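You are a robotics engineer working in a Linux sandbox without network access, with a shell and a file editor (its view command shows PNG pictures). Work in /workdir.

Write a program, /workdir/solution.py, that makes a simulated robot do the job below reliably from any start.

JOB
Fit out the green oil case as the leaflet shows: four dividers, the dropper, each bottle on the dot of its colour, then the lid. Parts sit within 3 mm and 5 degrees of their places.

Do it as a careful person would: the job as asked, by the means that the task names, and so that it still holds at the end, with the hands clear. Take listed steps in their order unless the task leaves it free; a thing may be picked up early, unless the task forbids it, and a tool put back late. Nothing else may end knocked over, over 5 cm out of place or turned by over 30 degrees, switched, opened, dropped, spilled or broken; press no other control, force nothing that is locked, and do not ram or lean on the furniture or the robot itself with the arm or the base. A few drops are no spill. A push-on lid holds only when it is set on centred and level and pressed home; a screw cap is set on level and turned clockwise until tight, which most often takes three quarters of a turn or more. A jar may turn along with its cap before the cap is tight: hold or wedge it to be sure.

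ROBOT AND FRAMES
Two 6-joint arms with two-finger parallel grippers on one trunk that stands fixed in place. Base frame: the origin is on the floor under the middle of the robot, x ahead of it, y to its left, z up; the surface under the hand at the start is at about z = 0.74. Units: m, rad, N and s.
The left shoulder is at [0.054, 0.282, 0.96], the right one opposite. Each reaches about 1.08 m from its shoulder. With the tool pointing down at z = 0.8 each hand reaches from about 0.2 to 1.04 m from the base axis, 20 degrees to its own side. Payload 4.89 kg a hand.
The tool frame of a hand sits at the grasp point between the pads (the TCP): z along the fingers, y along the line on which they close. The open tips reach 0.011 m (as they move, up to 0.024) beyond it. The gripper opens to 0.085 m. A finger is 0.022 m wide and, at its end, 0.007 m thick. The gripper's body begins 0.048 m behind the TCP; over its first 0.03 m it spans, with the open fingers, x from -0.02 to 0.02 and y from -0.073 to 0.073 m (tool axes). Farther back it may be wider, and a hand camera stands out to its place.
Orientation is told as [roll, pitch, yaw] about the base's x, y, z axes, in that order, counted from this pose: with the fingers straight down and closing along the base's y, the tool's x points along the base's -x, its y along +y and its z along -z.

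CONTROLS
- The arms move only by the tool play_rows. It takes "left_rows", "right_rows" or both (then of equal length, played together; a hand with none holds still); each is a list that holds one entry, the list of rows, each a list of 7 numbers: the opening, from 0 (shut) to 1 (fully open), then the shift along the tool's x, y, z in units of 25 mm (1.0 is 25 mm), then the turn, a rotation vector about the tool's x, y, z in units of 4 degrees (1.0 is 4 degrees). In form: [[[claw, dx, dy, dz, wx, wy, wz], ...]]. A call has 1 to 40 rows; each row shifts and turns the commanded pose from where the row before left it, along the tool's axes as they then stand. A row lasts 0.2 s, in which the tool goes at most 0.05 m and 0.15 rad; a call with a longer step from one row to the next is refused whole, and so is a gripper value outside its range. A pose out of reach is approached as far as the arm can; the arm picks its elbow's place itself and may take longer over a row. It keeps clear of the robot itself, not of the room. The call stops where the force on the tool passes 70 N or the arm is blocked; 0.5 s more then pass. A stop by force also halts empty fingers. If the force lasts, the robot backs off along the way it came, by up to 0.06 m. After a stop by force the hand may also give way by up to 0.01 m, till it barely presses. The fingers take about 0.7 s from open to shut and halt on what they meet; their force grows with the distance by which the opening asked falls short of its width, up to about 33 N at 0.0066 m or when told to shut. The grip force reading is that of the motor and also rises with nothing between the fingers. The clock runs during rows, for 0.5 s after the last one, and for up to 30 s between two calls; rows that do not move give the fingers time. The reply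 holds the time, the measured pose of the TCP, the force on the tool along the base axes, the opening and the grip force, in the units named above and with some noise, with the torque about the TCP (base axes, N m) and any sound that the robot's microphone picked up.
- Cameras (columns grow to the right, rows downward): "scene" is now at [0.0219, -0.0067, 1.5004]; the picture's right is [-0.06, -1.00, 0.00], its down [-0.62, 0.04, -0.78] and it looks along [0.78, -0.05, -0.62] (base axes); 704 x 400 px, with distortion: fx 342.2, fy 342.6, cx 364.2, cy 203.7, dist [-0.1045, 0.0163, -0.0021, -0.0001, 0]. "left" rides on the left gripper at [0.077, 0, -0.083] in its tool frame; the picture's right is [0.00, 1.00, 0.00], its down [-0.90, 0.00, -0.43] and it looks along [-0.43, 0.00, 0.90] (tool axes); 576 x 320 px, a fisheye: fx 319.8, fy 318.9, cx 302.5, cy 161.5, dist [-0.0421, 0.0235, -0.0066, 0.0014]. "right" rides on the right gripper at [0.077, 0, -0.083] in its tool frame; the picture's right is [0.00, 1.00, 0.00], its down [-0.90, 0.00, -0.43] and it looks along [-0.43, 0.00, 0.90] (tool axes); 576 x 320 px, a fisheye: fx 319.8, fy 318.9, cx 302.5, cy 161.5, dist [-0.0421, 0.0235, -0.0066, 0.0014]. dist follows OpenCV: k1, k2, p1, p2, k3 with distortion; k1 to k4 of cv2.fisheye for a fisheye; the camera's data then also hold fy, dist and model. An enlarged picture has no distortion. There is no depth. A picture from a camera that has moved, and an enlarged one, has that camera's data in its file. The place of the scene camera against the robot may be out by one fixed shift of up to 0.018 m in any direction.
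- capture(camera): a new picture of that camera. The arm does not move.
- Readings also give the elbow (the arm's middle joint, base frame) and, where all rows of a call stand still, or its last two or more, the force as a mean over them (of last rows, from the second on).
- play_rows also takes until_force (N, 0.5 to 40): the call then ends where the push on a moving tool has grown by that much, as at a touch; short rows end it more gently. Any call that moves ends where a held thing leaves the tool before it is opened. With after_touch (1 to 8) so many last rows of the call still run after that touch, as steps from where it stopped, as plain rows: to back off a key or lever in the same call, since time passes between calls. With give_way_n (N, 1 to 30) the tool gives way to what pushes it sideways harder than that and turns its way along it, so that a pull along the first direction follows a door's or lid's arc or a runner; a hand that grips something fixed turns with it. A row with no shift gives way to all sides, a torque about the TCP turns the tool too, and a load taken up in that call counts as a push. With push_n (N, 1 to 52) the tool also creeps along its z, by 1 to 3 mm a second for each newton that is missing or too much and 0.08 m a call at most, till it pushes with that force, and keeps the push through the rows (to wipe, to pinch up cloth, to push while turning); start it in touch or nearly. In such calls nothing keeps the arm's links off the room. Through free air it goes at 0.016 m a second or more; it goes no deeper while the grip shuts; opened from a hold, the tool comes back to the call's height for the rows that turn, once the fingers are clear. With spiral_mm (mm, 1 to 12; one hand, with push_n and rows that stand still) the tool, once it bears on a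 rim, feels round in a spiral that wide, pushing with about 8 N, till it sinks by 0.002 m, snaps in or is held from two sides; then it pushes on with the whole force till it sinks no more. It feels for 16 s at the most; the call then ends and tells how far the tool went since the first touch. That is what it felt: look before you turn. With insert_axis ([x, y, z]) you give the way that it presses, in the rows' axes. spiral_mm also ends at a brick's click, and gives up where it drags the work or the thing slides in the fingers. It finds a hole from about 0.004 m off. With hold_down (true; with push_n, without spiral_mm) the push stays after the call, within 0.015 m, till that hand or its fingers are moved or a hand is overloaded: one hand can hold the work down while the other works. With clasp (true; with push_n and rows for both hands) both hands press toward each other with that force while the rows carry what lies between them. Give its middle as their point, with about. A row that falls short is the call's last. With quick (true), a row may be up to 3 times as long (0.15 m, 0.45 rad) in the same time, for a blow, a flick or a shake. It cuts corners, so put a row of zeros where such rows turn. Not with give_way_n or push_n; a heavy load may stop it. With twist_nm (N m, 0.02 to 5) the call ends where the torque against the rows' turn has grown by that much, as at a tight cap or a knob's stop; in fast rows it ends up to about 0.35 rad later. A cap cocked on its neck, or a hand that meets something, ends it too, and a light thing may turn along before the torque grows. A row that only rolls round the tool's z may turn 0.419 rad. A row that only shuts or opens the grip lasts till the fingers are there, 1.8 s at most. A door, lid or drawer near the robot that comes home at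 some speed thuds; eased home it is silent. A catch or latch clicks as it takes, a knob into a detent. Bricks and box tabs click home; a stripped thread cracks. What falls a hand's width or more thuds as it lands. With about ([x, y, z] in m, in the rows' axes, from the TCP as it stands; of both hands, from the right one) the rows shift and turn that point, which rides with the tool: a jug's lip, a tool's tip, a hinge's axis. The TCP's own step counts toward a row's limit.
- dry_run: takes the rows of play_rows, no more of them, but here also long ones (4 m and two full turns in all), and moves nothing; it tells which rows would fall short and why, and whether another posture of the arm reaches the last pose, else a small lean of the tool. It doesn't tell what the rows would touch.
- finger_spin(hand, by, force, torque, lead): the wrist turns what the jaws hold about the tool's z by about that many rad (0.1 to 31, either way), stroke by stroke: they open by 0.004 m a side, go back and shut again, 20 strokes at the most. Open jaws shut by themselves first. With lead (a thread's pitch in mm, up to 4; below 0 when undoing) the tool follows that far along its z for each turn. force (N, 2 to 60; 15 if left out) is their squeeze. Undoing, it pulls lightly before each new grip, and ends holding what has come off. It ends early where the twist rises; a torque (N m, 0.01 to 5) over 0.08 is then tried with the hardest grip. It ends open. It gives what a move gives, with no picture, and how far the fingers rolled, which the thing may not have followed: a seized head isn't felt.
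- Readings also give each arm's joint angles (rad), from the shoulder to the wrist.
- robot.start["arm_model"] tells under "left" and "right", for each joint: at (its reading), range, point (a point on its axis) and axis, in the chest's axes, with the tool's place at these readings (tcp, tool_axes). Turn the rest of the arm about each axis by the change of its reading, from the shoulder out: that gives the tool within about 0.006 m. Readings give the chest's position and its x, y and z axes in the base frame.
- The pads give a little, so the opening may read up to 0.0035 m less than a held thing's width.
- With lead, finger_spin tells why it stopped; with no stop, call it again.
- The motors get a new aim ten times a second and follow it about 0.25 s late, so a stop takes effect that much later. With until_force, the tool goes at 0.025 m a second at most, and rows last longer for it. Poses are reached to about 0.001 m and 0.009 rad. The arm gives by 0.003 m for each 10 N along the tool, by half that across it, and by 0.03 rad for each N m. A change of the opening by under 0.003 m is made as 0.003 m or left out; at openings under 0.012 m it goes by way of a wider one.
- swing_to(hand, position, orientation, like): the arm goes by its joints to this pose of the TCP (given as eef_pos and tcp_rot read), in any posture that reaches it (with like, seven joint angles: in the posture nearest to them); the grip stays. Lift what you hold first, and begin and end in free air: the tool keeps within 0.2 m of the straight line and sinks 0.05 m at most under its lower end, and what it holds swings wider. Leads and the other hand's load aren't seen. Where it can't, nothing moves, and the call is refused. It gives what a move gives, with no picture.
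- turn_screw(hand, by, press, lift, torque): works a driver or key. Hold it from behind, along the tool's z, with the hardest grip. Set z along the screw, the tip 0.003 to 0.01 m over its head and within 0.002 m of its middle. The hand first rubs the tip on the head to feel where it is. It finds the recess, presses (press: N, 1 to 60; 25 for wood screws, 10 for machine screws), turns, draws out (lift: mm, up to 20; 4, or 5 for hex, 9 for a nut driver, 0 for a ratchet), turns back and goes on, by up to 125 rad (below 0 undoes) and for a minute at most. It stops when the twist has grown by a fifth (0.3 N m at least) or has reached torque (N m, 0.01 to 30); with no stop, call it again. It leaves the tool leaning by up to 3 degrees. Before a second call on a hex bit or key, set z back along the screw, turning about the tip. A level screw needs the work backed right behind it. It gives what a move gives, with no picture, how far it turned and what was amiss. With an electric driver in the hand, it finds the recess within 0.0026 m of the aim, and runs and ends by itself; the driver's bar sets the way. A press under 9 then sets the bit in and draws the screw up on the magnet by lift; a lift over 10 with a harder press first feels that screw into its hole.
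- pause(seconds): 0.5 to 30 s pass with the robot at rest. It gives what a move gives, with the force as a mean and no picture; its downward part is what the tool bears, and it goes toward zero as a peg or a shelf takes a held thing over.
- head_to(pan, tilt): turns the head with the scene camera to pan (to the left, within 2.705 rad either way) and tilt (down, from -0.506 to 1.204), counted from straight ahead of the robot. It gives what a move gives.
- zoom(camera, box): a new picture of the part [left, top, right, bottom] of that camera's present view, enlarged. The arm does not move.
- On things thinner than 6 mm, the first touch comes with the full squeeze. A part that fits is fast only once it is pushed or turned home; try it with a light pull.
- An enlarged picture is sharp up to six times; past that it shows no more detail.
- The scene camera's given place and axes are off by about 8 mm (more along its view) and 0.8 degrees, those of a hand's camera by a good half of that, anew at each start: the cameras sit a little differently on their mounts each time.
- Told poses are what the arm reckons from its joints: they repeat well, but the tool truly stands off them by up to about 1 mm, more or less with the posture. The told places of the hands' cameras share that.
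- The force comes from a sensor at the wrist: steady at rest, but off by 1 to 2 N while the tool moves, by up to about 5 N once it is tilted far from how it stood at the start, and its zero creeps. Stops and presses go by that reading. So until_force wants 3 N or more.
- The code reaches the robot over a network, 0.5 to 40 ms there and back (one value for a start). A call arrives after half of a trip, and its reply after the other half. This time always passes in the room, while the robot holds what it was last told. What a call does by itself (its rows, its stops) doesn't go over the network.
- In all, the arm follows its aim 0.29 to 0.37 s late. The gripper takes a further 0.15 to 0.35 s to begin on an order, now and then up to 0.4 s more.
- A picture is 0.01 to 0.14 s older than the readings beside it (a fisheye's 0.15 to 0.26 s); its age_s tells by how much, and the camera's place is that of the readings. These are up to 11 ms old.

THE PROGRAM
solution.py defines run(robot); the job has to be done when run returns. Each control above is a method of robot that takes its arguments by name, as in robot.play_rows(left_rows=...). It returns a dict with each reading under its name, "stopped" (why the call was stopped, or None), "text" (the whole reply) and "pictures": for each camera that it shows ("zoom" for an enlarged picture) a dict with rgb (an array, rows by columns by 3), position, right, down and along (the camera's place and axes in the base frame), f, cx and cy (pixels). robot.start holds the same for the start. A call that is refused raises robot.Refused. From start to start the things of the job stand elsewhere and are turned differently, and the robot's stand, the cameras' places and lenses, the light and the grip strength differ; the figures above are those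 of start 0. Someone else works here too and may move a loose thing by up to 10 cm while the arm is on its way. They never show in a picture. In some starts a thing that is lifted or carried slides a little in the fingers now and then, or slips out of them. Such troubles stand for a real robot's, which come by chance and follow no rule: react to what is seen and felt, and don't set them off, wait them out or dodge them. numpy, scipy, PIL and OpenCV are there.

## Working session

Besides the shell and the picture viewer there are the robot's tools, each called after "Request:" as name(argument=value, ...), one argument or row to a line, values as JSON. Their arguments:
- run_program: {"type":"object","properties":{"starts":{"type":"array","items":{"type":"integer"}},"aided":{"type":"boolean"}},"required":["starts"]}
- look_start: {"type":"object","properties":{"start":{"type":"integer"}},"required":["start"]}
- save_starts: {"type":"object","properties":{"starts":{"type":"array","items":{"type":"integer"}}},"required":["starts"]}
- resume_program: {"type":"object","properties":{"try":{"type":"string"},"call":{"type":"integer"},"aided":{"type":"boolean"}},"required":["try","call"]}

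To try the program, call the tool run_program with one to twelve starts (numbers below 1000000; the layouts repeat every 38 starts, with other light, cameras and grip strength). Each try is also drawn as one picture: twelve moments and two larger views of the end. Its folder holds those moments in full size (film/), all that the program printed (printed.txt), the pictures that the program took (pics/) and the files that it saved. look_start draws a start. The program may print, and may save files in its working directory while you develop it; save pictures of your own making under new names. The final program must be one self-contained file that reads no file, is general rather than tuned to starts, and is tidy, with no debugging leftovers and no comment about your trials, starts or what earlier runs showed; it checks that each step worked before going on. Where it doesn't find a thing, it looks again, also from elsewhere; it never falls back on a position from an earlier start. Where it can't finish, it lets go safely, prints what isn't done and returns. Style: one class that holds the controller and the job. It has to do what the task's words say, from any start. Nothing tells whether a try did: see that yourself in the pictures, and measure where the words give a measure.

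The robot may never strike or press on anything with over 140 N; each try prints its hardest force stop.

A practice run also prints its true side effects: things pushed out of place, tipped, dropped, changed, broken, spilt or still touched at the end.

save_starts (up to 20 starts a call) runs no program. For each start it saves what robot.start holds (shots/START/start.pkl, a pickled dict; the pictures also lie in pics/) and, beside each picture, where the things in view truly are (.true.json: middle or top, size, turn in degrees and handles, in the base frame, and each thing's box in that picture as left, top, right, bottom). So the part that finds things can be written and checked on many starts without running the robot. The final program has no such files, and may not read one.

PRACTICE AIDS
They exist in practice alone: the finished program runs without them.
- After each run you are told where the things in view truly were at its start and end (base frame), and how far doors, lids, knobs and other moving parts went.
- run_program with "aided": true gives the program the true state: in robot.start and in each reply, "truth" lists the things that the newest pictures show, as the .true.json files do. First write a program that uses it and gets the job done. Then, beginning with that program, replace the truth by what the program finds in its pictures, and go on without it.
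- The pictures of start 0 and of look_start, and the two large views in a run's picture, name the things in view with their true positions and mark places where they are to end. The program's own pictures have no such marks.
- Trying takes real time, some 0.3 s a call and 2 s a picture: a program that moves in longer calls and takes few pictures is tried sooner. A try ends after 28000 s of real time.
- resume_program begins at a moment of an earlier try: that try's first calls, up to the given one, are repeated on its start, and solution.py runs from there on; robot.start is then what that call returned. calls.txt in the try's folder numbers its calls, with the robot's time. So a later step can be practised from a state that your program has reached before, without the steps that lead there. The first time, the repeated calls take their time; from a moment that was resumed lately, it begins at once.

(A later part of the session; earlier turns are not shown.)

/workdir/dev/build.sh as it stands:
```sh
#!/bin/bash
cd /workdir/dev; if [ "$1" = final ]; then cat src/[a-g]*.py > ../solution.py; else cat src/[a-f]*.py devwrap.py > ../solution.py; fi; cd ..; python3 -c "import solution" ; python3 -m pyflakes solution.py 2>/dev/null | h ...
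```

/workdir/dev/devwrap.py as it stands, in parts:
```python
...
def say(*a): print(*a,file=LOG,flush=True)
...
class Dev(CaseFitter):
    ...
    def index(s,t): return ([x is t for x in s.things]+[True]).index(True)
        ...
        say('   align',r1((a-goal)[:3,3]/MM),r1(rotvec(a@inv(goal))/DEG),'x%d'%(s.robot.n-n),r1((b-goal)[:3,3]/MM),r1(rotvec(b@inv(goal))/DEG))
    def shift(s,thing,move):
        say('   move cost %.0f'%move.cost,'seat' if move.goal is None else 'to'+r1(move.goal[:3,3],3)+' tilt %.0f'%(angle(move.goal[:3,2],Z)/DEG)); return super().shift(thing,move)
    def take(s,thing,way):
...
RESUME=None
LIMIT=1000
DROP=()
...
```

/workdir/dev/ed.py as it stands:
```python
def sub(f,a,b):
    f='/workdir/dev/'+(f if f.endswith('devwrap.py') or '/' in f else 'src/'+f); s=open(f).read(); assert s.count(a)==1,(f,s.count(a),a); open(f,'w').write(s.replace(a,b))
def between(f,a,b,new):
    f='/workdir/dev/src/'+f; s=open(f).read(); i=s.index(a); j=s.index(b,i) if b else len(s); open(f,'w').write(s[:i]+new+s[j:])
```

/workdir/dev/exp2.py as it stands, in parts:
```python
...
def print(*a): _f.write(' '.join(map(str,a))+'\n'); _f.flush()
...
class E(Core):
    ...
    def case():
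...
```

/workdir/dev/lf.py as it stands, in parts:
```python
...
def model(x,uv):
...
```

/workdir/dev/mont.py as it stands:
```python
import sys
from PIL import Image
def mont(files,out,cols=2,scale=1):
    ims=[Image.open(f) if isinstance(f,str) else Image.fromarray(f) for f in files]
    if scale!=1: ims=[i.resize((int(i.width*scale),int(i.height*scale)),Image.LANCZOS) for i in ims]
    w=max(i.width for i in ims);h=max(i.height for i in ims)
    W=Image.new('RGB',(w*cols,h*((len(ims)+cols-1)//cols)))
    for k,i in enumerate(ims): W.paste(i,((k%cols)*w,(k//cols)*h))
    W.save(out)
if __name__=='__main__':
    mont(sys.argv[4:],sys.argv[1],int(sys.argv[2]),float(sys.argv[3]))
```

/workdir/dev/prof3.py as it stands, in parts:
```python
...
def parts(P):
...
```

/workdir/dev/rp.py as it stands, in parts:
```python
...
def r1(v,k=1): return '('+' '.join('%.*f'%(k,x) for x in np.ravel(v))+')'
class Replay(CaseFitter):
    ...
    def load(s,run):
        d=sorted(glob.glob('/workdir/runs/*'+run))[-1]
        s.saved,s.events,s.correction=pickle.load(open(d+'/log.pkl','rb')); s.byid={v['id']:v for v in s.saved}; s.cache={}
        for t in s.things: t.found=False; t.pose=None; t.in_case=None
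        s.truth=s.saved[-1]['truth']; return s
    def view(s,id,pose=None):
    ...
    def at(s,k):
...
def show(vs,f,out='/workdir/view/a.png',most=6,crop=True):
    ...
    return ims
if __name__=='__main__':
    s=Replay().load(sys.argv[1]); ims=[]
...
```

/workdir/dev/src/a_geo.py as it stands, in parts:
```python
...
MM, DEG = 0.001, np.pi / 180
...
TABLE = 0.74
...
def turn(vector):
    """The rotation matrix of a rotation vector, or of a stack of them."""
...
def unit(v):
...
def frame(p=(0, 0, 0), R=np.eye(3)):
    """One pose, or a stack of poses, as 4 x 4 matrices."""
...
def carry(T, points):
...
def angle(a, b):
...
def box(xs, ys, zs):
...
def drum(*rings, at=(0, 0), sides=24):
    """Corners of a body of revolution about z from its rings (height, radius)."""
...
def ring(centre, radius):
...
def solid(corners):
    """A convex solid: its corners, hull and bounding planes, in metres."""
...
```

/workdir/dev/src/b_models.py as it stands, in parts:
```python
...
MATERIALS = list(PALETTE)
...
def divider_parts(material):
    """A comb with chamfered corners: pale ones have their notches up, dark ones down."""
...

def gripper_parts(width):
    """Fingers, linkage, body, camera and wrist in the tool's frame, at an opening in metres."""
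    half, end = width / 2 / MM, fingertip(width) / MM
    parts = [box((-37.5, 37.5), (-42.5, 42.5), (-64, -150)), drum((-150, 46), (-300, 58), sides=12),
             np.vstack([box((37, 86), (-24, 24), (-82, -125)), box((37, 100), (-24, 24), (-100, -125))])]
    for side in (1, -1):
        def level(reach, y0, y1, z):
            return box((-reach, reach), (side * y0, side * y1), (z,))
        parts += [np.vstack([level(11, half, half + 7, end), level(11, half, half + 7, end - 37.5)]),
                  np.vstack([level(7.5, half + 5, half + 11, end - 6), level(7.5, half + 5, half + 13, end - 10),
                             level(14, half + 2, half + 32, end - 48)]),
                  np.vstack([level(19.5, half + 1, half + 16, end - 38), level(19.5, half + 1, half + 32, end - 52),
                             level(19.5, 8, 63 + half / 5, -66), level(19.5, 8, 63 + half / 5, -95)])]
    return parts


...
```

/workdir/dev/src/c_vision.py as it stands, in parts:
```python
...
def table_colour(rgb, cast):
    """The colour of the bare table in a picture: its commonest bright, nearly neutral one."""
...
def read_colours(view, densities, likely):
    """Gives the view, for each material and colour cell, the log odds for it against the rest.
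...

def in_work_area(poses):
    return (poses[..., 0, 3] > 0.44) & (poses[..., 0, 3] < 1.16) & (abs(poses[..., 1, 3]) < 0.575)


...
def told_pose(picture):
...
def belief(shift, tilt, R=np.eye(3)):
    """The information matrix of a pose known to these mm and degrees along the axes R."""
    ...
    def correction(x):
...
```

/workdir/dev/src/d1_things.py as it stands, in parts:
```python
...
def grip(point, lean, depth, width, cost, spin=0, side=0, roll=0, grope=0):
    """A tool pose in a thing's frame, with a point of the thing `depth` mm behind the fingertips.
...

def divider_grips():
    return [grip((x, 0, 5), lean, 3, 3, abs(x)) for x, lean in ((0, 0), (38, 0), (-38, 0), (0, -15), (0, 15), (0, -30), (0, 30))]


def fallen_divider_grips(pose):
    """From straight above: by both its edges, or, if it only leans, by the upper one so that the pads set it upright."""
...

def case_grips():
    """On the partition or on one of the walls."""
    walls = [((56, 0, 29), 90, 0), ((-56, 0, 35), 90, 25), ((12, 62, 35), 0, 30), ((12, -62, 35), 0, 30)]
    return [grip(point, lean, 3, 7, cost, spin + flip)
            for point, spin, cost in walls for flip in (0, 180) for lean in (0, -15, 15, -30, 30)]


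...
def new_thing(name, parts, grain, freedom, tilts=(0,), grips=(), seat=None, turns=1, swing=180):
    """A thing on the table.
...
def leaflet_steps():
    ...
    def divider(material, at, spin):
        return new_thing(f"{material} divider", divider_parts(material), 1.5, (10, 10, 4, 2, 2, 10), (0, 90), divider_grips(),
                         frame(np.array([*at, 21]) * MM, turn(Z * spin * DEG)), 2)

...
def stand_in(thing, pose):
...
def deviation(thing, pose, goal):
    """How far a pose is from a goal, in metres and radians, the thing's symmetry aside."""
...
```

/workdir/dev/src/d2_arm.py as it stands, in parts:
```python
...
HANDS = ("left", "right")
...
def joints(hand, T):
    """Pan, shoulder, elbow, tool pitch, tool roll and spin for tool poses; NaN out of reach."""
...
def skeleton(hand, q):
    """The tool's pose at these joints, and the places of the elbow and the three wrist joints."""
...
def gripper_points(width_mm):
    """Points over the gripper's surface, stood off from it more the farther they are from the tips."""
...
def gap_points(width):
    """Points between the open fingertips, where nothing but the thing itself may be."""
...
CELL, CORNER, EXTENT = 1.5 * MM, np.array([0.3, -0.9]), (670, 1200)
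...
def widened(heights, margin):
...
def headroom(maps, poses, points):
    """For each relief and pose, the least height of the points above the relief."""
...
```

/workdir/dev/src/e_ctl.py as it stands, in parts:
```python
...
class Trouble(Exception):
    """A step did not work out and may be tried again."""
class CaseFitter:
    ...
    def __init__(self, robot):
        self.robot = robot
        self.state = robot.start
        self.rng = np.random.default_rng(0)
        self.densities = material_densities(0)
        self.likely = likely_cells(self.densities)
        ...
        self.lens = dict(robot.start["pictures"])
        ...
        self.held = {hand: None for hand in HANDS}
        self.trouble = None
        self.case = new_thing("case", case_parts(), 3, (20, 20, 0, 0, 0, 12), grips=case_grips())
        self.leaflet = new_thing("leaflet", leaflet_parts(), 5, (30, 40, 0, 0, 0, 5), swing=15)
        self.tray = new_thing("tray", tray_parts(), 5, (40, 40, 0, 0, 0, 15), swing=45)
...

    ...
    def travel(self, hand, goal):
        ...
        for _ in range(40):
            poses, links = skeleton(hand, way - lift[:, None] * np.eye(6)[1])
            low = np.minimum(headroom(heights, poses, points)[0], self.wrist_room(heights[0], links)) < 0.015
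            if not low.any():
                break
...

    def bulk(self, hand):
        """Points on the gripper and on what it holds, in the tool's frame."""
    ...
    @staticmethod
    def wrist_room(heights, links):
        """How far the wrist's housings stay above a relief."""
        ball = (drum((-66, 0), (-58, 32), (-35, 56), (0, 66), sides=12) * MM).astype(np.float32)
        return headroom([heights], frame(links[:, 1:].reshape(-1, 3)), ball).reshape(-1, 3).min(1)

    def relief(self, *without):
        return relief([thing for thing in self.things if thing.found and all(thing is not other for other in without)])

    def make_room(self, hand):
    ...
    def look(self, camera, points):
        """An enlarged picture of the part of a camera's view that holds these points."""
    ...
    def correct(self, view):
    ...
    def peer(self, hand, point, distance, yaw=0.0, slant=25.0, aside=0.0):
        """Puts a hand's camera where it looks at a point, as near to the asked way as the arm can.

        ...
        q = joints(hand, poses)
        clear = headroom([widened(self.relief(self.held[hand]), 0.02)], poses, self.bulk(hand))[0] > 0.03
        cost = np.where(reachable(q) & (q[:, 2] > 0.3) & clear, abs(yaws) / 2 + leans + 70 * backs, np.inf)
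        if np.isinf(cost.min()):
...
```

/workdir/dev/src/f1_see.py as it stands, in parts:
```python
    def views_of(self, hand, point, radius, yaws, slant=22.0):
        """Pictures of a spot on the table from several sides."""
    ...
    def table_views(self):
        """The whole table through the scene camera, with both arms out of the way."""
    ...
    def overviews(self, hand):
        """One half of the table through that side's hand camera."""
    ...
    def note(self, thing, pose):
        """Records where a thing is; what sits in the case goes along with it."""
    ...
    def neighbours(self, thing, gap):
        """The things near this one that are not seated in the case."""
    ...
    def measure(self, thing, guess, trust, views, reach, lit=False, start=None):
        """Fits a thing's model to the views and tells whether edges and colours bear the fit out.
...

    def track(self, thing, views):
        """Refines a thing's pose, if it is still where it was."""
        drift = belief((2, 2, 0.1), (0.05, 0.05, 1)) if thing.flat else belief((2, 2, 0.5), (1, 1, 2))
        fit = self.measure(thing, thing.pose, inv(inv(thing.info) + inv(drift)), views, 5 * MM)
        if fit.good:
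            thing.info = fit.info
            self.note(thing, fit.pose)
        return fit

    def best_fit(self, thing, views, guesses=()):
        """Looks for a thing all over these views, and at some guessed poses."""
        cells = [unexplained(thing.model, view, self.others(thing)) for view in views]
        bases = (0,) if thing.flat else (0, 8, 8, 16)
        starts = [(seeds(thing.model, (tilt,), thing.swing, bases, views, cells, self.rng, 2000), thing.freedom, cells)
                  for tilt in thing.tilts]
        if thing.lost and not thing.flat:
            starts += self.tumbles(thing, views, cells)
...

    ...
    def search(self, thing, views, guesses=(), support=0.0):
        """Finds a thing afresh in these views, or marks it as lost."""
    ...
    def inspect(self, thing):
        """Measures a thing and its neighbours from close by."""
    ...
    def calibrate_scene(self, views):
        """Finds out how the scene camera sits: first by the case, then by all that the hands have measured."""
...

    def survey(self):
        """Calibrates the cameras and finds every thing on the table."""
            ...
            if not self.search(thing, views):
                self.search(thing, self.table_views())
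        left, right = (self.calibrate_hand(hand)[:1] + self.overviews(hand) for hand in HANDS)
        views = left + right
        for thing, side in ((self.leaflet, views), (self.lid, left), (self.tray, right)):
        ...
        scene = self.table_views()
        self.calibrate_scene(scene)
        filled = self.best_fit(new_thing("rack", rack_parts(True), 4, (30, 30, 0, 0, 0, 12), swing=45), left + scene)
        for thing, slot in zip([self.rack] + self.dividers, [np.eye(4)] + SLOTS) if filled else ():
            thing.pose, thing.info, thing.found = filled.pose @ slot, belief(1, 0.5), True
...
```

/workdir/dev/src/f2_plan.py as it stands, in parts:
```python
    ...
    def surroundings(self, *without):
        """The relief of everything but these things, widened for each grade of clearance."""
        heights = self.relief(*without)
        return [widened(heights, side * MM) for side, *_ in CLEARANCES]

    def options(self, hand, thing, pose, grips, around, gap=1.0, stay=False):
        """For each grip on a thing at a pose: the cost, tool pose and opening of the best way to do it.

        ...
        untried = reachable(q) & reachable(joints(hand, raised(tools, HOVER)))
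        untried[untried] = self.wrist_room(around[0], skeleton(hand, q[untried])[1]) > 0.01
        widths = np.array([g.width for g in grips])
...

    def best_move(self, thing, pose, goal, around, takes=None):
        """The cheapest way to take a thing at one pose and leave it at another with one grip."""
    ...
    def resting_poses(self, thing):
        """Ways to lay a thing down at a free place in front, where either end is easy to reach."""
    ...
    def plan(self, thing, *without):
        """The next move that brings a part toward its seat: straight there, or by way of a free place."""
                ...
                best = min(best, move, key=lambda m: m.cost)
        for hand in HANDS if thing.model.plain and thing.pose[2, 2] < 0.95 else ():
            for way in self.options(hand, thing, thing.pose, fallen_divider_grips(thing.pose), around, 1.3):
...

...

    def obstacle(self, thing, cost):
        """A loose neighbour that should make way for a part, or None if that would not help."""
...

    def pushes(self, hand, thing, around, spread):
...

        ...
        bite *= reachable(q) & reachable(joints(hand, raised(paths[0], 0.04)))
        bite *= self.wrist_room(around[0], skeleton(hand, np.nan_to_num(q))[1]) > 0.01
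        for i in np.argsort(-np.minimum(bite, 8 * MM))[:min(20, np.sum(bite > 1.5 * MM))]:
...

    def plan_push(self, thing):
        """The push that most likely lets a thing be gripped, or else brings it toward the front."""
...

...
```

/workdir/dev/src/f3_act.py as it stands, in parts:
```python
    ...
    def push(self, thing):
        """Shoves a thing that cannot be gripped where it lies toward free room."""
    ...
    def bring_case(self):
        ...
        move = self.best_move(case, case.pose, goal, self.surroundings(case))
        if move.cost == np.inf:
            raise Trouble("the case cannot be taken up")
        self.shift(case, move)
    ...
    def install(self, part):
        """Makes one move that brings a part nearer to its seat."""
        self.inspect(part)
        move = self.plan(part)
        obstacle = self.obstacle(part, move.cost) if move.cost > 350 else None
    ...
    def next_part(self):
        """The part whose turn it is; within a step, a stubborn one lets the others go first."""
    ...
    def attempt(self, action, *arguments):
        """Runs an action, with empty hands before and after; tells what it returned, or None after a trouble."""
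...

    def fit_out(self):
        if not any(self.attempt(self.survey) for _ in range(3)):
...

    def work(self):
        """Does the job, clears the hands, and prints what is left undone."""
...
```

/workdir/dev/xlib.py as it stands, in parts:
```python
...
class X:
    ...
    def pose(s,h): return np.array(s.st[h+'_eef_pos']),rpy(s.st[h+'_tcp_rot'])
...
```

View /workdir/view/a.png

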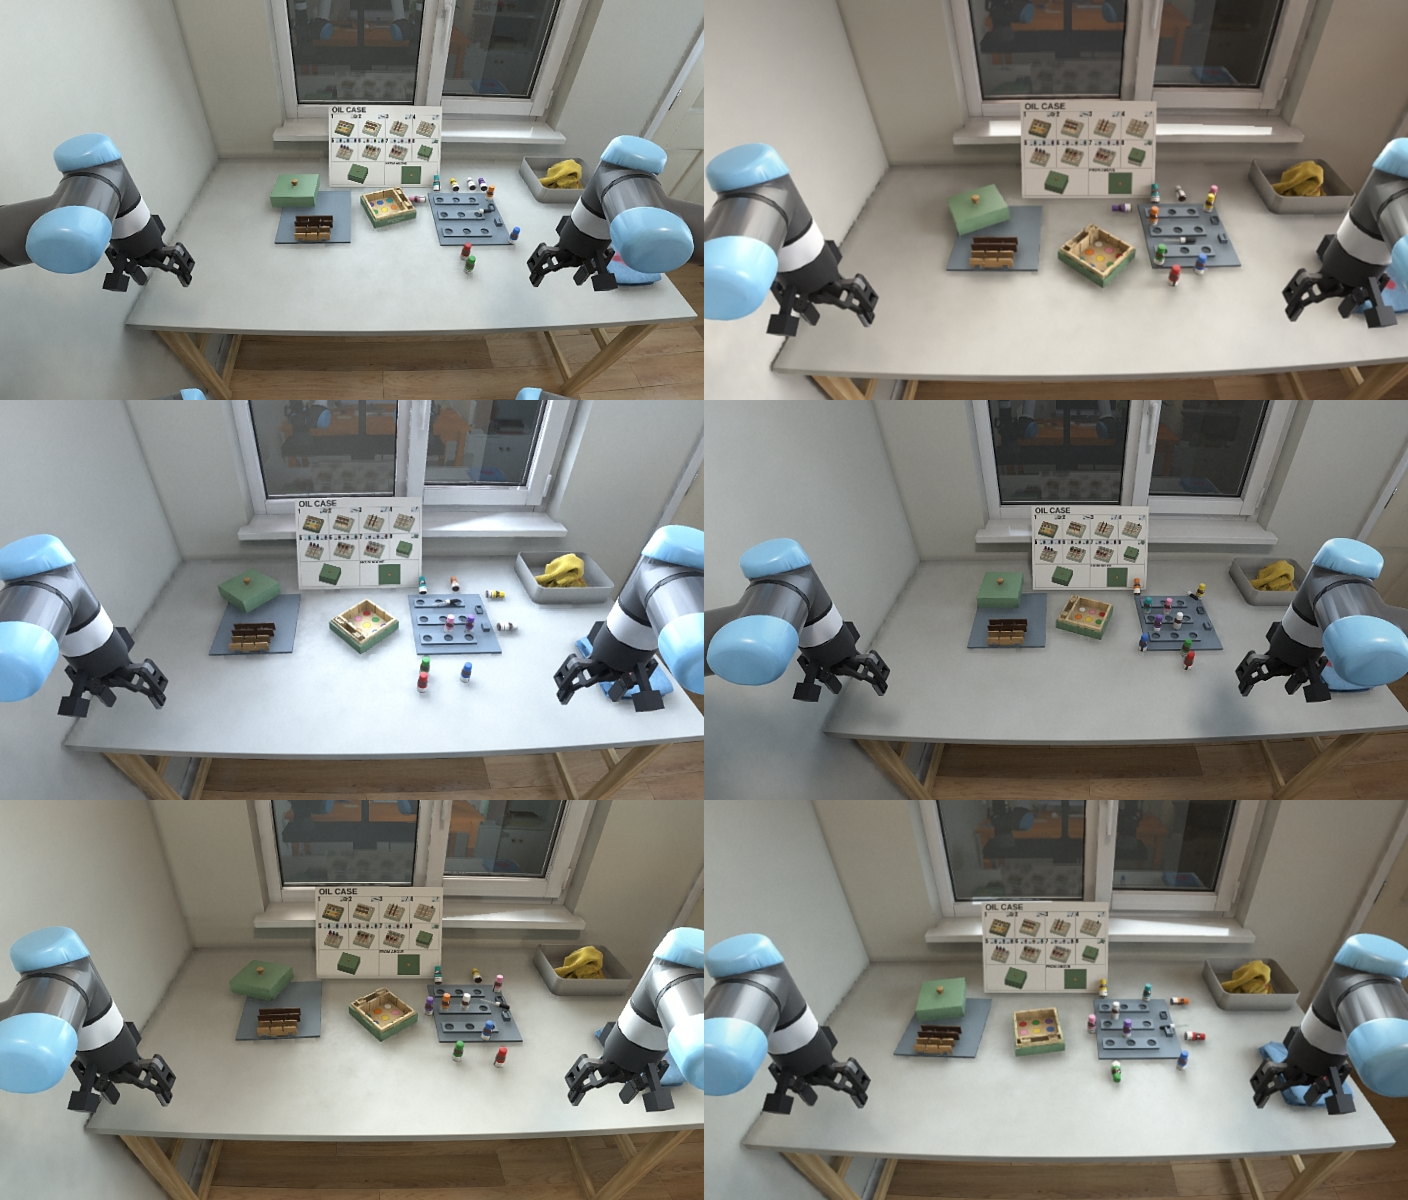

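```bash
cd /workdir/dev; cat > room.py <<'E'
from rp import *
import json
def pseudo(s,run,cal=True):
    d=glob.glob('/workdir/runs/*'+run)[0]; p=json.load(open(d+'/pics/005_scene.json')); rgb=cv2.imread(d+'/pics/005_scene.png')[:,:,::-1]
    K=np.array([[p['f'],0,p['cx']],[0,p['fy'],p['cy']],[0,0,1]]); T=told_pose(p)
    aim=carry(inv(T),np.array([1.0,-0.7,0.78])); R=turn(unit(np.cross(Z,aim))*angle(Z,aim)); f=1300
    mx,my=cv2.initUndistortRectifyMap(K,np.array(p['dist']),R.T,np.array([[f,0,288],[0,f,200],[0,0,1.]]),(576,400),cv2.CV_32FC1)
    im=cv2.remap(rgb,mx,my,cv2.INTER_CUBIC); w=table_colour(im,np.ones(3))
    v=SimpleNamespace(rgb=im,camera='scene',image=(im/w).astype(np.float32),f=f,centre=np.array([288,200.]),told=T@frame(R=R),carrier=np.eye(4),blockers=[])
    s.correct(v); read_colours(v,s.densities,s.likely)
    if not cal: v.pose=v.told
    return v,p,rgb,K
def cloth(s,v):
    count,_,stats,middles=cv2.connectedComponentsWithStats(s.likely_in_shade[MATERIALS.index('yellow')][v.bins].astype(np.uint8))
    k=1+stats[1:,4].argmax(); way=v.pose[:3,:3]@np.r_[(middles[k]-v.centre)/v.f,1]; depth=(TABLE+0.05-v.pose[2,3])/way[2]
    return v.pose[:3,3]+way*depth,stats[k,4]*(depth/v.f)**2*1e4
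if __name__=='__main__':
    ims=[]
    for run in sys.argv[1:]:
        s=Replay().load(run); v,p,rgb,K=pseudo(s,run); c,area=cloth(s,v); c0,_=cloth(s,pseudo(s,run,False)[0]); print(run,r1(c,3),'%.0f cm2'%area,'uncal',r1(c0-c,3))
        xs=np.arange(0.35,-0.7,-0.003); ys=np.arange(1.6,-0.3,-0.003); Xg,Yg=np.meshgrid(xs,ys,indexing='ij')
        P=np.stack([Xg+c[0],Yg+c[1],np.full(Xg.shape,TABLE)],-1).reshape(-1,3); L=carry(inv(s.correction['scene']@told_pose(p)),P)
        uv=cv2.projectPoints(L,np.zeros(3),np.zeros(3),K,np.array(p['dist']))[0].reshape(*Xg.shape,2).astype(np.float32); im=cv2.remap(np.ascontiguousarray(rgb),uv,None,cv2.INTER_CUBIC)
        for x in np.arange(-0.6,0.35,0.1): [cv2.circle(im,(int((1.6-y)/0.003),int((0.35-x)/0.003)),2 if abs(x)<0.01 or abs(y)<0.01 else 1,(255,0,0),-1) for y in np.arange(-0.2,1.6,0.1)]
        ims.append(im)
    mont([np.mean(ims,0).astype(np.uint8)]+ims[:3],'/workdir/view/a.png',2)
E
./py room.py 023_start37 023_start20 023_start15 023_start12 023_start31 023_start34 023_start24 023_start27 022_start3 022_start5 022_start6 022_start13
```

```text
023_start37 (1.005 -0.647 0.790) 139 cm2 uncal (-0.014 0.022 0.000)
023_start20 (1.002 -0.703 0.790) 129 cm2 uncal (0.034 -0.024 0.000)
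023_start15 (1.004 -0.749 0.790) 137 cm2 uncal (-0.027 0.000 0.000)
023_start12 (1.005 -0.799 0.790) 128 cm2 uncal (0.025 0.018 0.000)
023_start31 (1.004 -0.797 0.790) 130 cm2 uncal (0.009 0.007 0.000)
023_start34 (1.056 -0.748 0.790) 135 cm2 uncal (0.022 -0.017 0.000)
023_start24 (1.059 -0.698 0.790) 135 cm2 uncal (0.030 0.018 0.000)
023_start27 (1.004 -0.595 0.790) 138 cm2 uncal (0.017 -0.014 0.000)
022_start3 (1.010 -0.748 0.790) 132 cm2 uncal (0.028 0.003 0.000)
022_start5 (1.002 -0.694 0.790) 134 cm2 uncal (0.020 0.043 0.000)
022_start6 (1.005 -0.798 0.790) 132 cm2 uncal (0.019 -0.000 0.000)
022_start13 (1.000 -0.695 0.790) 135 cm2 uncal (0.046 -0.005 0.000)
```

View /workdir/view/a.png

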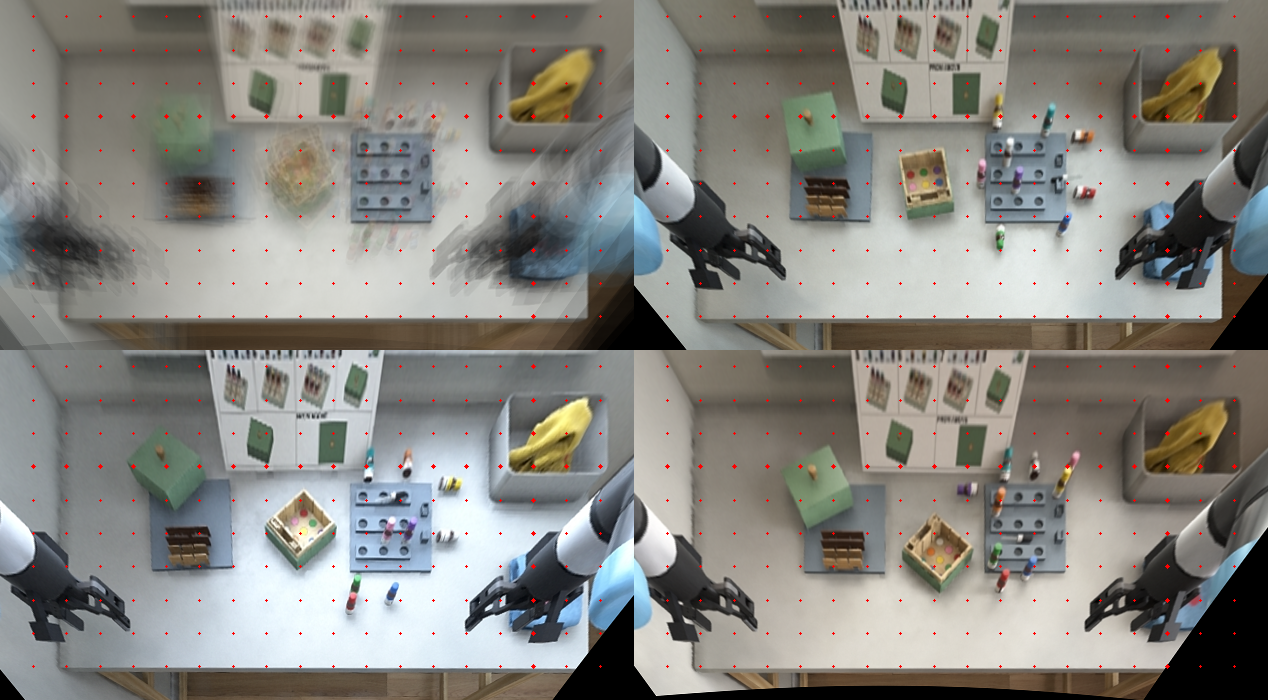

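```bash
cd /workdir/dev; rm -rf src_023; cp -r src src_023; cat > e1.py <<'E'
from ed import *
sub('b_models.py','''def gripper_parts(width):''','''def room_parts():
    """What else stands on the table (a tub and a folded shirt), and the walls, from under the yellow cloth in the tub."""
    return ([box((-115, 120), (-145, 140), (0, 85)), box((-495, -265), (-130, 80), (0, 50))],
            [box((150, 900), (-900, 2000), (0, 1000)), box((-1200, 900), (1405, 2000), (0, 1000))])


def gripper_parts(width):''')
sub('c_vision.py','''def in_work_area(poses):''','''def largest_patch(view, cells, height):
    """The middle and the area of the largest patch of these colours, taken to lie at a height."""
    _, _, stats, middles = cv2.connectedComponentsWithStats(cells[view.bins].astype(np.uint8))
    sizes = np.r_[0, stats[1:, cv2.CC_STAT_AREA]]
    way = view.pose[:3, :3] @ np.r_[(middles[sizes.argmax()] - view.centre) / view.f, 1]
    depth = (height - view.pose[2, 3]) / way[2]
    return view.pose[:3, 3] + way * depth, sizes.max() * (depth / view.f) ** 2


def in_work_area(poses):''')
sub('e_ctl.py','''        self.trouble = None
''','''        self.trouble = None
        self.clutter = self.walls = relief([])
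''')
sub('e_ctl.py','''        return relief([thing for thing in self.things if thing.found and all(thing is not other for other in without)])
''','''        things = [thing for thing in self.things if thing.found and all(thing is not other for other in without)]
        return np.maximum(relief(things), self.clutter)
''')
sub('e_ctl.py','''        clear = headroom([widened(self.relief(self.held[hand]), 0.02)], poses, self.bulk(hand))[0] > 0.03
''','''        heights = widened(np.maximum(self.relief(self.held[hand]), self.walls), 0.02)
        clear = np.minimum(headroom([heights], poses, self.bulk(hand))[0], self.wrist_room(heights, hand, q)) > 0.03
''')
sub('e_ctl.py','''    def wrist_room(heights, links):
        """How far the wrist's housings stay above a relief."""
        ball = (drum((-66, 0), (-58, 32), (-35, 56), (0, 66), sides=12) * MM).astype(np.float32)
''','''    def wrist_room(heights, hand, q):
        """How far the wrist's housings stay above a relief at these joints."""
        ball = (drum((-66, 0), (-58, 32), (-35, 56), (0, 66), sides=12) * MM).astype(np.float32)
        links = skeleton(hand, np.nan_to_num(q))[1]
''')
sub('e_ctl.py','''            poses, links = skeleton(hand, way - lift[:, None] * np.eye(6)[1])
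            low = np.minimum(headroom(heights, poses, points)[0], self.wrist_room(heights[0], links)) < 0.015
''','''            q = way - lift[:, None] * np.eye(6)[1]
            low = np.minimum(headroom(heights, skeleton(hand, q)[0], points)[0], self.wrist_room(heights[0], hand, q)) < 0.015
''')
sub('f2_plan.py','''self.wrist_room(around[0], skeleton(hand, q[untried])[1])''','''self.wrist_room(around[0], hand, q[untried])''')
sub('f2_plan.py','''self.wrist_room(around[0], skeleton(hand, np.nan_to_num(q))[1])''','''self.wrist_room(around[0], hand, q)''')
sub('f2_plan.py','''        heights = self.relief(*without)
''','''        heights = np.maximum(self.relief(*without), self.walls)
''')
sub('f1_see.py','''    def survey(self):''','''    def map_room(self):
        """Finds out where the walls and the other things on the table are, by the yellow cloth in the tub."""
        corner = np.array([1.0, -0.7, TABLE])
        for camera in ("scene", "right"):
            if camera == "scene" or self.peer(camera, corner, 0.45):
                yellow = self.likely_in_shade[MATERIALS.index("yellow")]
                cloth, area = largest_patch(self.look(camera, ring(corner, 0.3)), yellow, TABLE + 0.05)
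                if area > 0.005:
                    models = [SimpleNamespace(solids=[solid(corners) for corners in parts]) for parts in room_parts()]
                    self.clutter, self.walls = (relief([SimpleNamespace(model=model, pose=frame(cloth - 0.05 * Z))]) for model in models)
                    return

    def survey(self):''')
sub('f1_see.py','''                self.search(thing, self.table_views())
        left, right''','''                self.search(thing, self.table_views())
        self.map_room()
        left, right''')
sub('f1_see.py','''        self.calibrate_scene(scene)
''','''        self.calibrate_scene(scene)
        self.map_room()
''')
between('f1_see.py','    def track(self','    def best_fit','''    def track(self, thing, views):
        """Refines a thing's pose, if it is still where it was."""
        drift = belief((2, 2, 0.1), (0.05, 0.05, 1)) if thing.flat else belief((2, 2, 0.5), (1, 1, 2))
        fit = self.measure(thing, thing.pose, inv(inv(thing.info) + inv(drift)), views, 5 * MM)
        if thing is self.case and fit.count >= 25 and fit.support < 0.68:
            # Shoved by the thickness of a wall, the case still half fits its old place.
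            shoved = frame(turn(Z * np.arange(8)[:, None] * 45 * DEG) @ X * 7 * MM) @ thing.pose
            fits = [self.measure(thing, pose, belief((6, 6, 0.1), (0.05, 0.05, 3)), views, 6 * MM) for pose in shoved]
            fit = max([fit] + [other for other in fits if other.support > fit.support + 0.08], key=lambda fit: fit.merit)
            fit.good &= fit.support > 0.55
        if fit.good:
            thing.info = fit.info
            self.note(thing, fit.pose)
        return fit

''')
between('f2_plan.py','''        for hand in HANDS if thing.model.plain and thing.pose[2, 2] < 0.95 else ():''','    def obstacle','''        return min([best] + self.rescues(thing, None, around), key=lambda move: move.cost)

    def rescues(self, thing, goal, around):
        """The moves that take up a divider that has fallen over."""
        hands = HANDS if thing.model.plain and thing.pose[2, 2] < 0.99 else ()
        return [SimpleNamespace(cost=way.cost + way.grip.cost + 50, take=way, goal=goal) for hand in hands
                for way in self.options(hand, thing, thing.pose, fallen_divider_grips(thing.pose), around, 1.3)]

    def plan_aside(self, thing):
        """The cheapest move that takes a thing to a free place."""
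        around, poses = self.surroundings(thing), self.resting_poses(thing)
        takes = {hand: self.options(hand, thing, thing.pose, thing.grips, around) for hand in HANDS}
        moves = [self.best_move(thing, thing.pose, pose, around, takes) for pose in poses]
        return min(moves + self.rescues(thing, poses[0], around), key=lambda move: move.cost)

    def stray(self, part):
        """Another part that lies in or on the case where it does not belong, or None."""
        for other in self.neighbours(self.case, 0):
            if other is not part and other.seat is not None:
                inside = abs(carry(inv(self.case.pose) @ other.pose, other.model.points) - self.case.middle)[:, :2] < 0.06
                if inside.all(1).any() and (other is self.lid or deviation(other, other.pose, self.case.pose @ other.seat)[0] > 8 * MM):
                    return other
        return None

''')
between('f3_act.py','''        self.inspect(part)
        move = self.plan(part)''','''        if move.cost == np.inf:
            return self.push(part)''','''        obstacle = self.stray(part)
        if obstacle is None:
            self.inspect(part)
            move = self.plan(part)
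            obstacle = self.obstacle(part, move.cost) if move.cost > 350 else None
        if obstacle is not None:
            self.inspect(obstacle)
            part, move = obstacle, self.plan_aside(obstacle)
''')
between('f3_act.py','    def fit_out(self','    def work','''    def find_missing(self, parts):
        for part in parts:
            if not part.found:
                self.attempt(self.find, part)

    def fit_out(self):
        if not any(self.attempt(self.survey) for _ in range(3)):
            return
        self.find_missing(self.parts)
        any(self.attempt(self.bring_case) for _ in range(5))
        while (part := self.next_part()) is not None and part.tries < 20:
            known = [other for other in self.parts if other.found]
            part.tries += 1
            if part is self.lid:
                self.attempt(self.close_case)
            else:
                self.attempt(self.install, part)
            self.find_missing(known)

''')
E
./py e1.py; grep -n 'wrist_room' src/*.py dev*.py; cat > t1.py <<'E'
from rp import *
s=Replay().load('023_start12'); e,t,vs=s.at(304); t.pose=e['pose']; s.dividers[0].in_case=s.dividers[0].seat
print([ (x.name,r1(x.pose[:3,3],3)) for x in s.dividers+[s.rack]], t.pose.round(2))
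around=s.surroundings(t)
print(s.plan(t).cost)
for g in fallen_divider_grips(t.pose)[:4]+list(t.grips[:1]):
    tool=t.pose@g.tool; own=relief([stand_in(t,t.pose)])
    for wide in (g.width+5*MM,g.width+10*MM,13*MM):
        print(r1(tool[:3,3],3),'w%.1f'%(wide/MM),r1(headroom([around[-1],own],tool[None],gripper_points(round(wide/MM)))/MM),r1(headroom([around[-1]],tool[None],gap_points(wide))/MM))
show(vs,s.measure(t,t.pose,belief(1,1),vs,2*MM))
E
./py t1.py
```

```text
src/e_ctl.py:117:            low = np.minimum(headroom(heights, skeleton(hand, q)[0], points)[0], self.wrist_room(heights[0], hand, q)) < 0.015
src/e_ctl.py:140:    def wrist_room(heights, hand, q):
src/e_ctl.py:222:        clear = np.minimum(headroom([heights], poses, self.bulk(hand))[0], self.wrist_room(heights, hand, q)) > 0.03
src/f2_plan.py:17:        untried[untried] = self.wrist_room(around[0], hand, q[untried]) > 0.01
src/f2_plan.py:136:        bite *= self.wrist_room(around[0], hand, q) > 0.01
[('pale divider', '(0.602 -0.034 0.761)'), ('pale divider', '(0.748 0.152 0.762)'), ('dark divider', '(0.755 0.154 0.762)'), ('dark divider', '(0.588 0.342 0.753)'), ('rack', '(0.820 0.155 0.739)')] [[ 0.02  0.95  0.32  0.75]
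 [-1.    0.02  0.    0.15]
 [-0.   -0.32  0.95  0.76]
 [ 0.    0.    0.    1.  ]]
inf
(0.751 0.151 0.789) w11.8 (-12.6 4.0) (-12.7)
(0.751 0.151 0.789) w16.8 (17.1 12.9) (-12.6)
(0.751 0.151 0.789) w13.0 (-12.6 8.4) (-12.7)
(0.751 0.151 0.793) w11.8 (-8.6 8.0) (-8.7)
(0.751 0.151 0.793) w16.8 (21.1 16.9) (-8.6)
(0.751 0.151 0.793) w13.0 (-8.6 12.4) (-8.7)
(0.751 0.151 0.789) w11.8 (-12.6 4.0) (-12.7)
(0.751 0.151 0.789) w16.8 (17.1 12.9) (-12.6)
(0.751 0.151 0.789) w13.0 (-12.6 8.4) (-12.7)
(0.751 0.151 0.793) w11.8 (-8.6 8.0) (-8.7)
(0.751 0.151 0.793) w16.8 (21.1 16.9) (-8.6)
(0.751 0.151 0.793) w13.0 (-8.6 12.4) (-8.7)
(0.756 0.152 0.787) w8.0 (-16.3 -14.1) (10.7)
(0.756 0.152 0.787) w13.0 (-16.4 13.4) (-15.5)
(0.756 0.152 0.787) w13.0 (-16.4 13.4) (-15.5)
```

View /workdir/view/a.png

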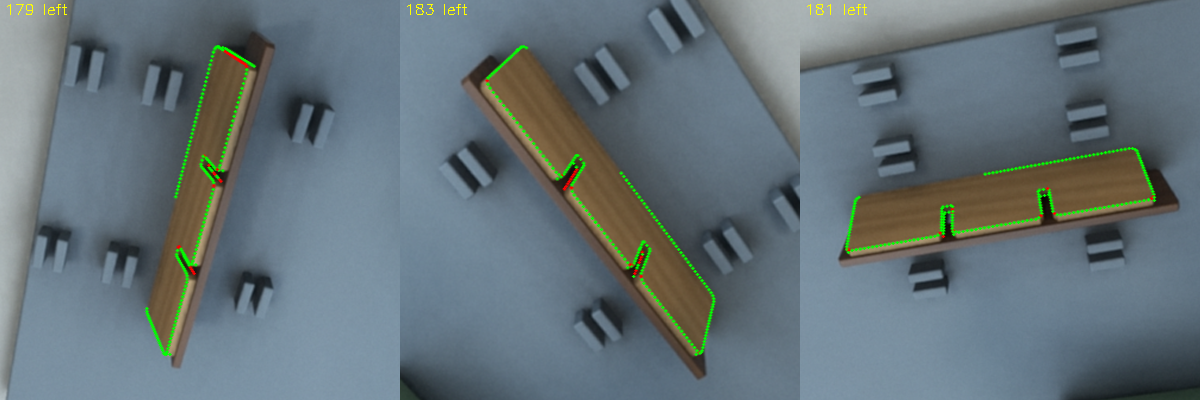

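```bash
cd /workdir/dev; cat > e1.py <<'E'
from ed import *
between('d1_things.py','def divider_grips','def case_grips','''def divider_grips(end):
    """By its faces: near the middle or, failing that, at the very ends."""
    places = [(0, lean) for lean in (0, -15, 15, -30, 30)] + [(x * side, 0) for x in (38, end + 2, end + 7) for side in (1, -1)]
    return [grip((x, 0, 5), lean, 3, 3, abs(x) + 40 * (abs(x) > end)) for x, lean in places]


def fallen_divider_grips(thing, pose):
    """From straight above: by both its edges, or, if it only leans, by the upper one so that the pads set it upright."""
    if not thing.model.plain or pose[2, 2] > 0.99:
        return []
    roll = np.arctan2(-pose[2, 1], pose[2, 2])
    across, up = np.abs([np.sin(roll), np.cos(roll)])
    if up > 0.65:
        return [grip((x, 0, 10 * np.sign(np.cos(roll))), 0, depth, 3 + 12 * across, abs(x) + 20 * (depth < 7), spin, roll=roll / DEG)
                for x in (0, 38, -38, 56, -56) for spin in (0, 180) for depth in (7, 3)]
    return [grip((x, 0, 0), 0, 15 * up + 1.5 * across - gap, 30 * across + 3 * up, 10 * gap + abs(abs(x) - 40), spin,
                 roll=roll / DEG, grope=gap + 2) for x in (0, 26, -26, 40, -40, 52, -52) for spin in (0, 180) for gap in (2.5, 4.5)]


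''')
sub('d1_things.py','''        return new_thing(f"{material} divider", divider_parts(material), 1.5, (10, 10, 4, 2, 2, 10), (0, 90), divider_grips(),
                         frame(''','''        parts = divider_parts(material)
        return new_thing(f"{material} divider", parts, 1.5, (10, 10, 4, 2, 2, 10), (0, 90), divider_grips(parts[0][1].max()),
                         frame(''')
sub('f2_plan.py','''        hands = HANDS if thing.model.plain and thing.pose[2, 2] < 0.99 else ()
        return [SimpleNamespace(cost=way.cost + way.grip.cost + 50, take=way, goal=goal) for hand in hands
                for way in self.options(hand, thing, thing.pose, fallen_divider_grips(thing.pose), around, 1.3)]
''','''        grips = fallen_divider_grips(thing, thing.pose)
        return [SimpleNamespace(cost=way.cost + way.grip.cost + 50, take=way, goal=goal)
                for hand in HANDS if grips for way in self.options(hand, thing, thing.pose, grips, around, 1.3)]
''')
between('f2_plan.py','    def plan_push',None,'''    def plan_push(self, thing, *along):
        """The push that most likely lets a thing be gripped, or else brings it toward the front.

        If it cannot be pushed alone, its loose neighbours are pushed `along`.
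        """
        around, body = self.surroundings(thing, *along), thing.model.points[:400]
        sunk = min(headroom(around[-1:], thing.pose[None], body)[0, 0], 0) - MM

        def cost(push):
            grips = thing.grips + fallen_divider_grips(thing, push.outcome)
            takes = [way.cost + way.grip.cost for way in self.options(push.hand, thing, push.outcome, grips, around)]
            blocked = headroom(around[-1:], push.outcome[None], body)[0, 0] < sunk
            return min(*takes, 400) + 400 * blocked + 3000 * norm(push.outcome[:2, 3] - (0.62, 0))

        spreads = (0.7,) if thing.pose[0, 3] > 1.03 else (0.7, np.pi)
        pushes = [push for hand, spread in product(HANDS, spreads) for push in self.pushes(hand, thing, around, spread)]
        if pushes:
            return min(pushes, key=cost)
        loose = [other for other in self.neighbours(thing, 0) if other.seat is not None]
        if loose and not along:
            return self.plan_push(thing, *loose)
        raise Trouble(f"there is no way to take the {thing.name}")
''')
E
./py e1.py; grep -n 'grips\[:3\]' src/*.py; cat > t1.py <<'E'
from rp import *
s=Replay().load('023_start12'); e,t,vs=s.at(304); t.pose=e['pose']; s.dividers[0].in_case=s.dividers[0].seat
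t0=time.time(); c=s.plan(t).cost; print(c,time.time()-t0)
o=s.obstacle(t,c); print(o and o.name,time.time()-t0)
m=s.plan_aside(s.dividers[2]); print(m.cost, m.cost<np.inf and m.take.grip.tool[:3,3])
p=s.plan_push(t); print(p.way,p.outcome[:3,3]-t.pose[:3,3],time.time()-t0)
E
./py t1.py
```

```text
src/f3_act.py:81:        for yaw, first, second, way in product((0, -20, 20), thing.symmetry, thing.symmetry, thing.grips[:3]):
inf 0.1922447681427002
dark divider 0.42746710777282715
144.47991254732 [-0.068      0.         0.0263464]
[-0.04921419 -0.02455531  0.        ] [-0.02705002 -0.01349655  0.        ] 2.64418888092041
```

```bash
cd /workdir/dev; cat > e1.py <<'E'
from ed import *
sub('d1_things.py','''    places = [(0, lean) for lean in (0, -15, 15, -30, 30)] + [(x * side, 0) for x in (38, end + 2, end + 7) for side in (1, -1)]
''','''    places = [(x, 0) for x in (0, 38, -38, end + 2, -end - 2, end + 7, -end - 7)] + [(0, lean) for lean in (-15, 15, -30, 30)]
''')
sub('devwrap.py','''    def shift(s,thing,move):''','''    def map_room(s):
        super().map_room(); w=np.flatnonzero(s.walls[0]>0.5); say('   room wall y',CORNER[1]+w[0]*CELL if len(w) else None)
    def shift(s,thing,move):''')
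sub('devwrap.py','LIMIT=1000','LIMIT=1600')
E
./py e1.py; ./py t1.py; cat > t2.py <<'E'
from room import *
for run in ('023_start31','023_start27'):
    s=Replay().load(run); v=pseudo(s,run)[0]; s.look=lambda *a:v; t0=time.time(); s.map_room(); print(time.time()-t0,CORNER[1]+np.flatnonzero(s.walls[0]>0.5)[0]*CELL,s.clutter.max(),s.clutter.dtype)
    s.travel=lambda hand,goal: print('   ',r1(goal[:3,3],2),r1(joints(hand,goal)/DEG,0),'wrist y %.2f'%(skeleton(hand,joints(hand,goal))[1][:,1].max()+0.066))
    for hand in HANDS: print(hand,len(s.overviews(hand)))
    for spot in ((0.95,0.33),(0.95,0.42),(0.75,0.4)):
        print(spot,len(s.views_of('left',np.r_[spot,0.77],0.16,(-65,-35,0,35,65))))
E
./py t2.py
```

```text
inf 0.2509136199951172
dark divider 0.49791979789733887
144.47991254732 [-0.068      0.         0.0263464]
[-0.04921419 -0.02455531  0.        ] [-0.02705002 -0.01349655  0.        ] 2.7559814453125
0.04449725151062012 0.6090000000000001 0.085 float32
    (0.88 0.22 1.01) (-5 60 17 4 4 28) wrist y 0.45
    (0.89 0.39 1.01) (8 57 22 5 -3 -11) wrist y 0.59
    (0.66 0.37 1.02) (8 21 81 10 0 2) wrist y 0.56
    (0.67 0.17 1.02) (-12 28 71 9 4 21) wrist y 0.44
left 4
    (0.88 -0.23 1.01) (5 60 17 4 -4 -29) wrist y -0.14
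    (0.89 -0.39 1.01) (-8 57 22 5 3 11) wrist y -0.32
    (0.66 -0.38 1.02) (-8 21 82 10 -0 -2) wrist y -0.30
    (0.67 -0.17 1.02) (12 28 71 9 -4 -21) wrist y -0.08
right 4
    (0.92 0.37 0.95) (5 54 39 -4 2 76) wrist y 0.55
    (0.92 0.35 0.95) (4 61 24 2 2 45) wrist y 0.54
    (0.91 0.33 0.95) (3 60 27 3 0 9) wrist y 0.53
    (0.92 0.31 0.95) (2 61 23 3 -1 -27) wrist y 0.51
    (0.91 0.30 0.95) (2 54 39 -3 -3 -58) wrist y 0.51
(0.95, 0.33) 5
    (0.90 0.39 0.99) (8 56 27 3 -1 -22) wrist y 0.58
    (0.90 0.40 0.95) (8 51 44 -2 -2 -27) wrist y 0.59
    (0.93 0.38 0.95) (7 64 19 2 -3 -58) wrist y 0.58
(0.95, 0.42) 3
    (0.62 0.43 0.90) (19 13 132 -31 -9 52) wrist y 0.59
    (0.71 0.41 0.95) (11 26 85 3 2 32) wrist y 0.59
    (0.71 0.40 0.95) (10 26 85 3 1 12) wrist y 0.58
    (0.72 0.38 0.95) (9 27 84 3 -1 -25) wrist y 0.57
    (0.73 0.36 0.95) (8 28 82 2 -2 -56) wrist y 0.56
(0.75, 0.4) 5
0.02249598503112793 0.8099999999999999 0.085 float32
    (0.88 0.22 1.01) (-5 60 17 4 4 28) wrist y 0.45
    (0.89 0.39 1.01) (8 57 22 5 -3 -11) wrist y 0.59
    (0.66 0.37 1.02) (8 21 81 10 0 2) wrist y 0.56
    (0.67 0.17 1.02) (-12 28 71 9 4 21) wrist y 0.44
left 4
    (0.88 -0.23 1.01) (5 60 17 4 -4 -29) wrist y -0.14
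    (0.89 -0.39 1.01) (-8 57 22 5 3 11) wrist y -0.32
    (0.66 -0.38 1.02) (-8 21 82 10 -0 -2) wrist y -0.30
    (0.67 -0.17 1.02) (12 28 71 9 -4 -21) wrist y -0.08
right 4
    (0.92 0.37 0.95) (5 54 39 -4 2 76) wrist y 0.55
    (0.92 0.35 0.95) (4 61 24 2 2 45) wrist y 0.54
    (0.91 0.33 0.95) (3 60 27 3 0 9) wrist y 0.53
    (0.92 0.31 0.95) (2 61 23 3 -1 -27) wrist y 0.51
    (0.91 0.30 0.95) (2 54 39 -3 -3 -58) wrist y 0.51
(0.95, 0.33) 5
    (0.93 0.46 0.95) (10 63 21 1 3 75) wrist y 0.62
    (0.92 0.44 0.95) (10 60 27 2 2 45) wrist y 0.62
    (0.91 0.42 0.95) (9 58 29 3 0 9) wrist y 0.60
    (0.92 0.40 0.95) (8 60 26 3 -1 -27) wrist y 0.59
    (0.93 0.38 0.95) (7 64 19 2 -3 -58) wrist y 0.58
(0.95, 0.42) 5
    (0.73 0.44 0.95) (12 28 83 1 3 78) wrist y 0.60
    (0.72 0.42 0.95) (11 26 85 2 2 48) wrist y 0.59
    (0.71 0.40 0.95) (10 26 85 3 1 12) wrist y 0.58
    (0.72 0.38 0.95) (9 27 84 3 -1 -25) wrist y 0.57
    (0.73 0.36 0.95) (8 28 82 2 -2 -56) wrist y 0.56
(0.75, 0.4) 5
```

```bash
cd /workdir; dev/build.sh; grep -n '^DROP\|^LIMIT\|^UPTO\|^RESUME' solution.py
```

```text
2022 solution.py
1994:RESUME=None
1995:LIMIT=1600
1996:DROP=()
1997:UPTO=99
```

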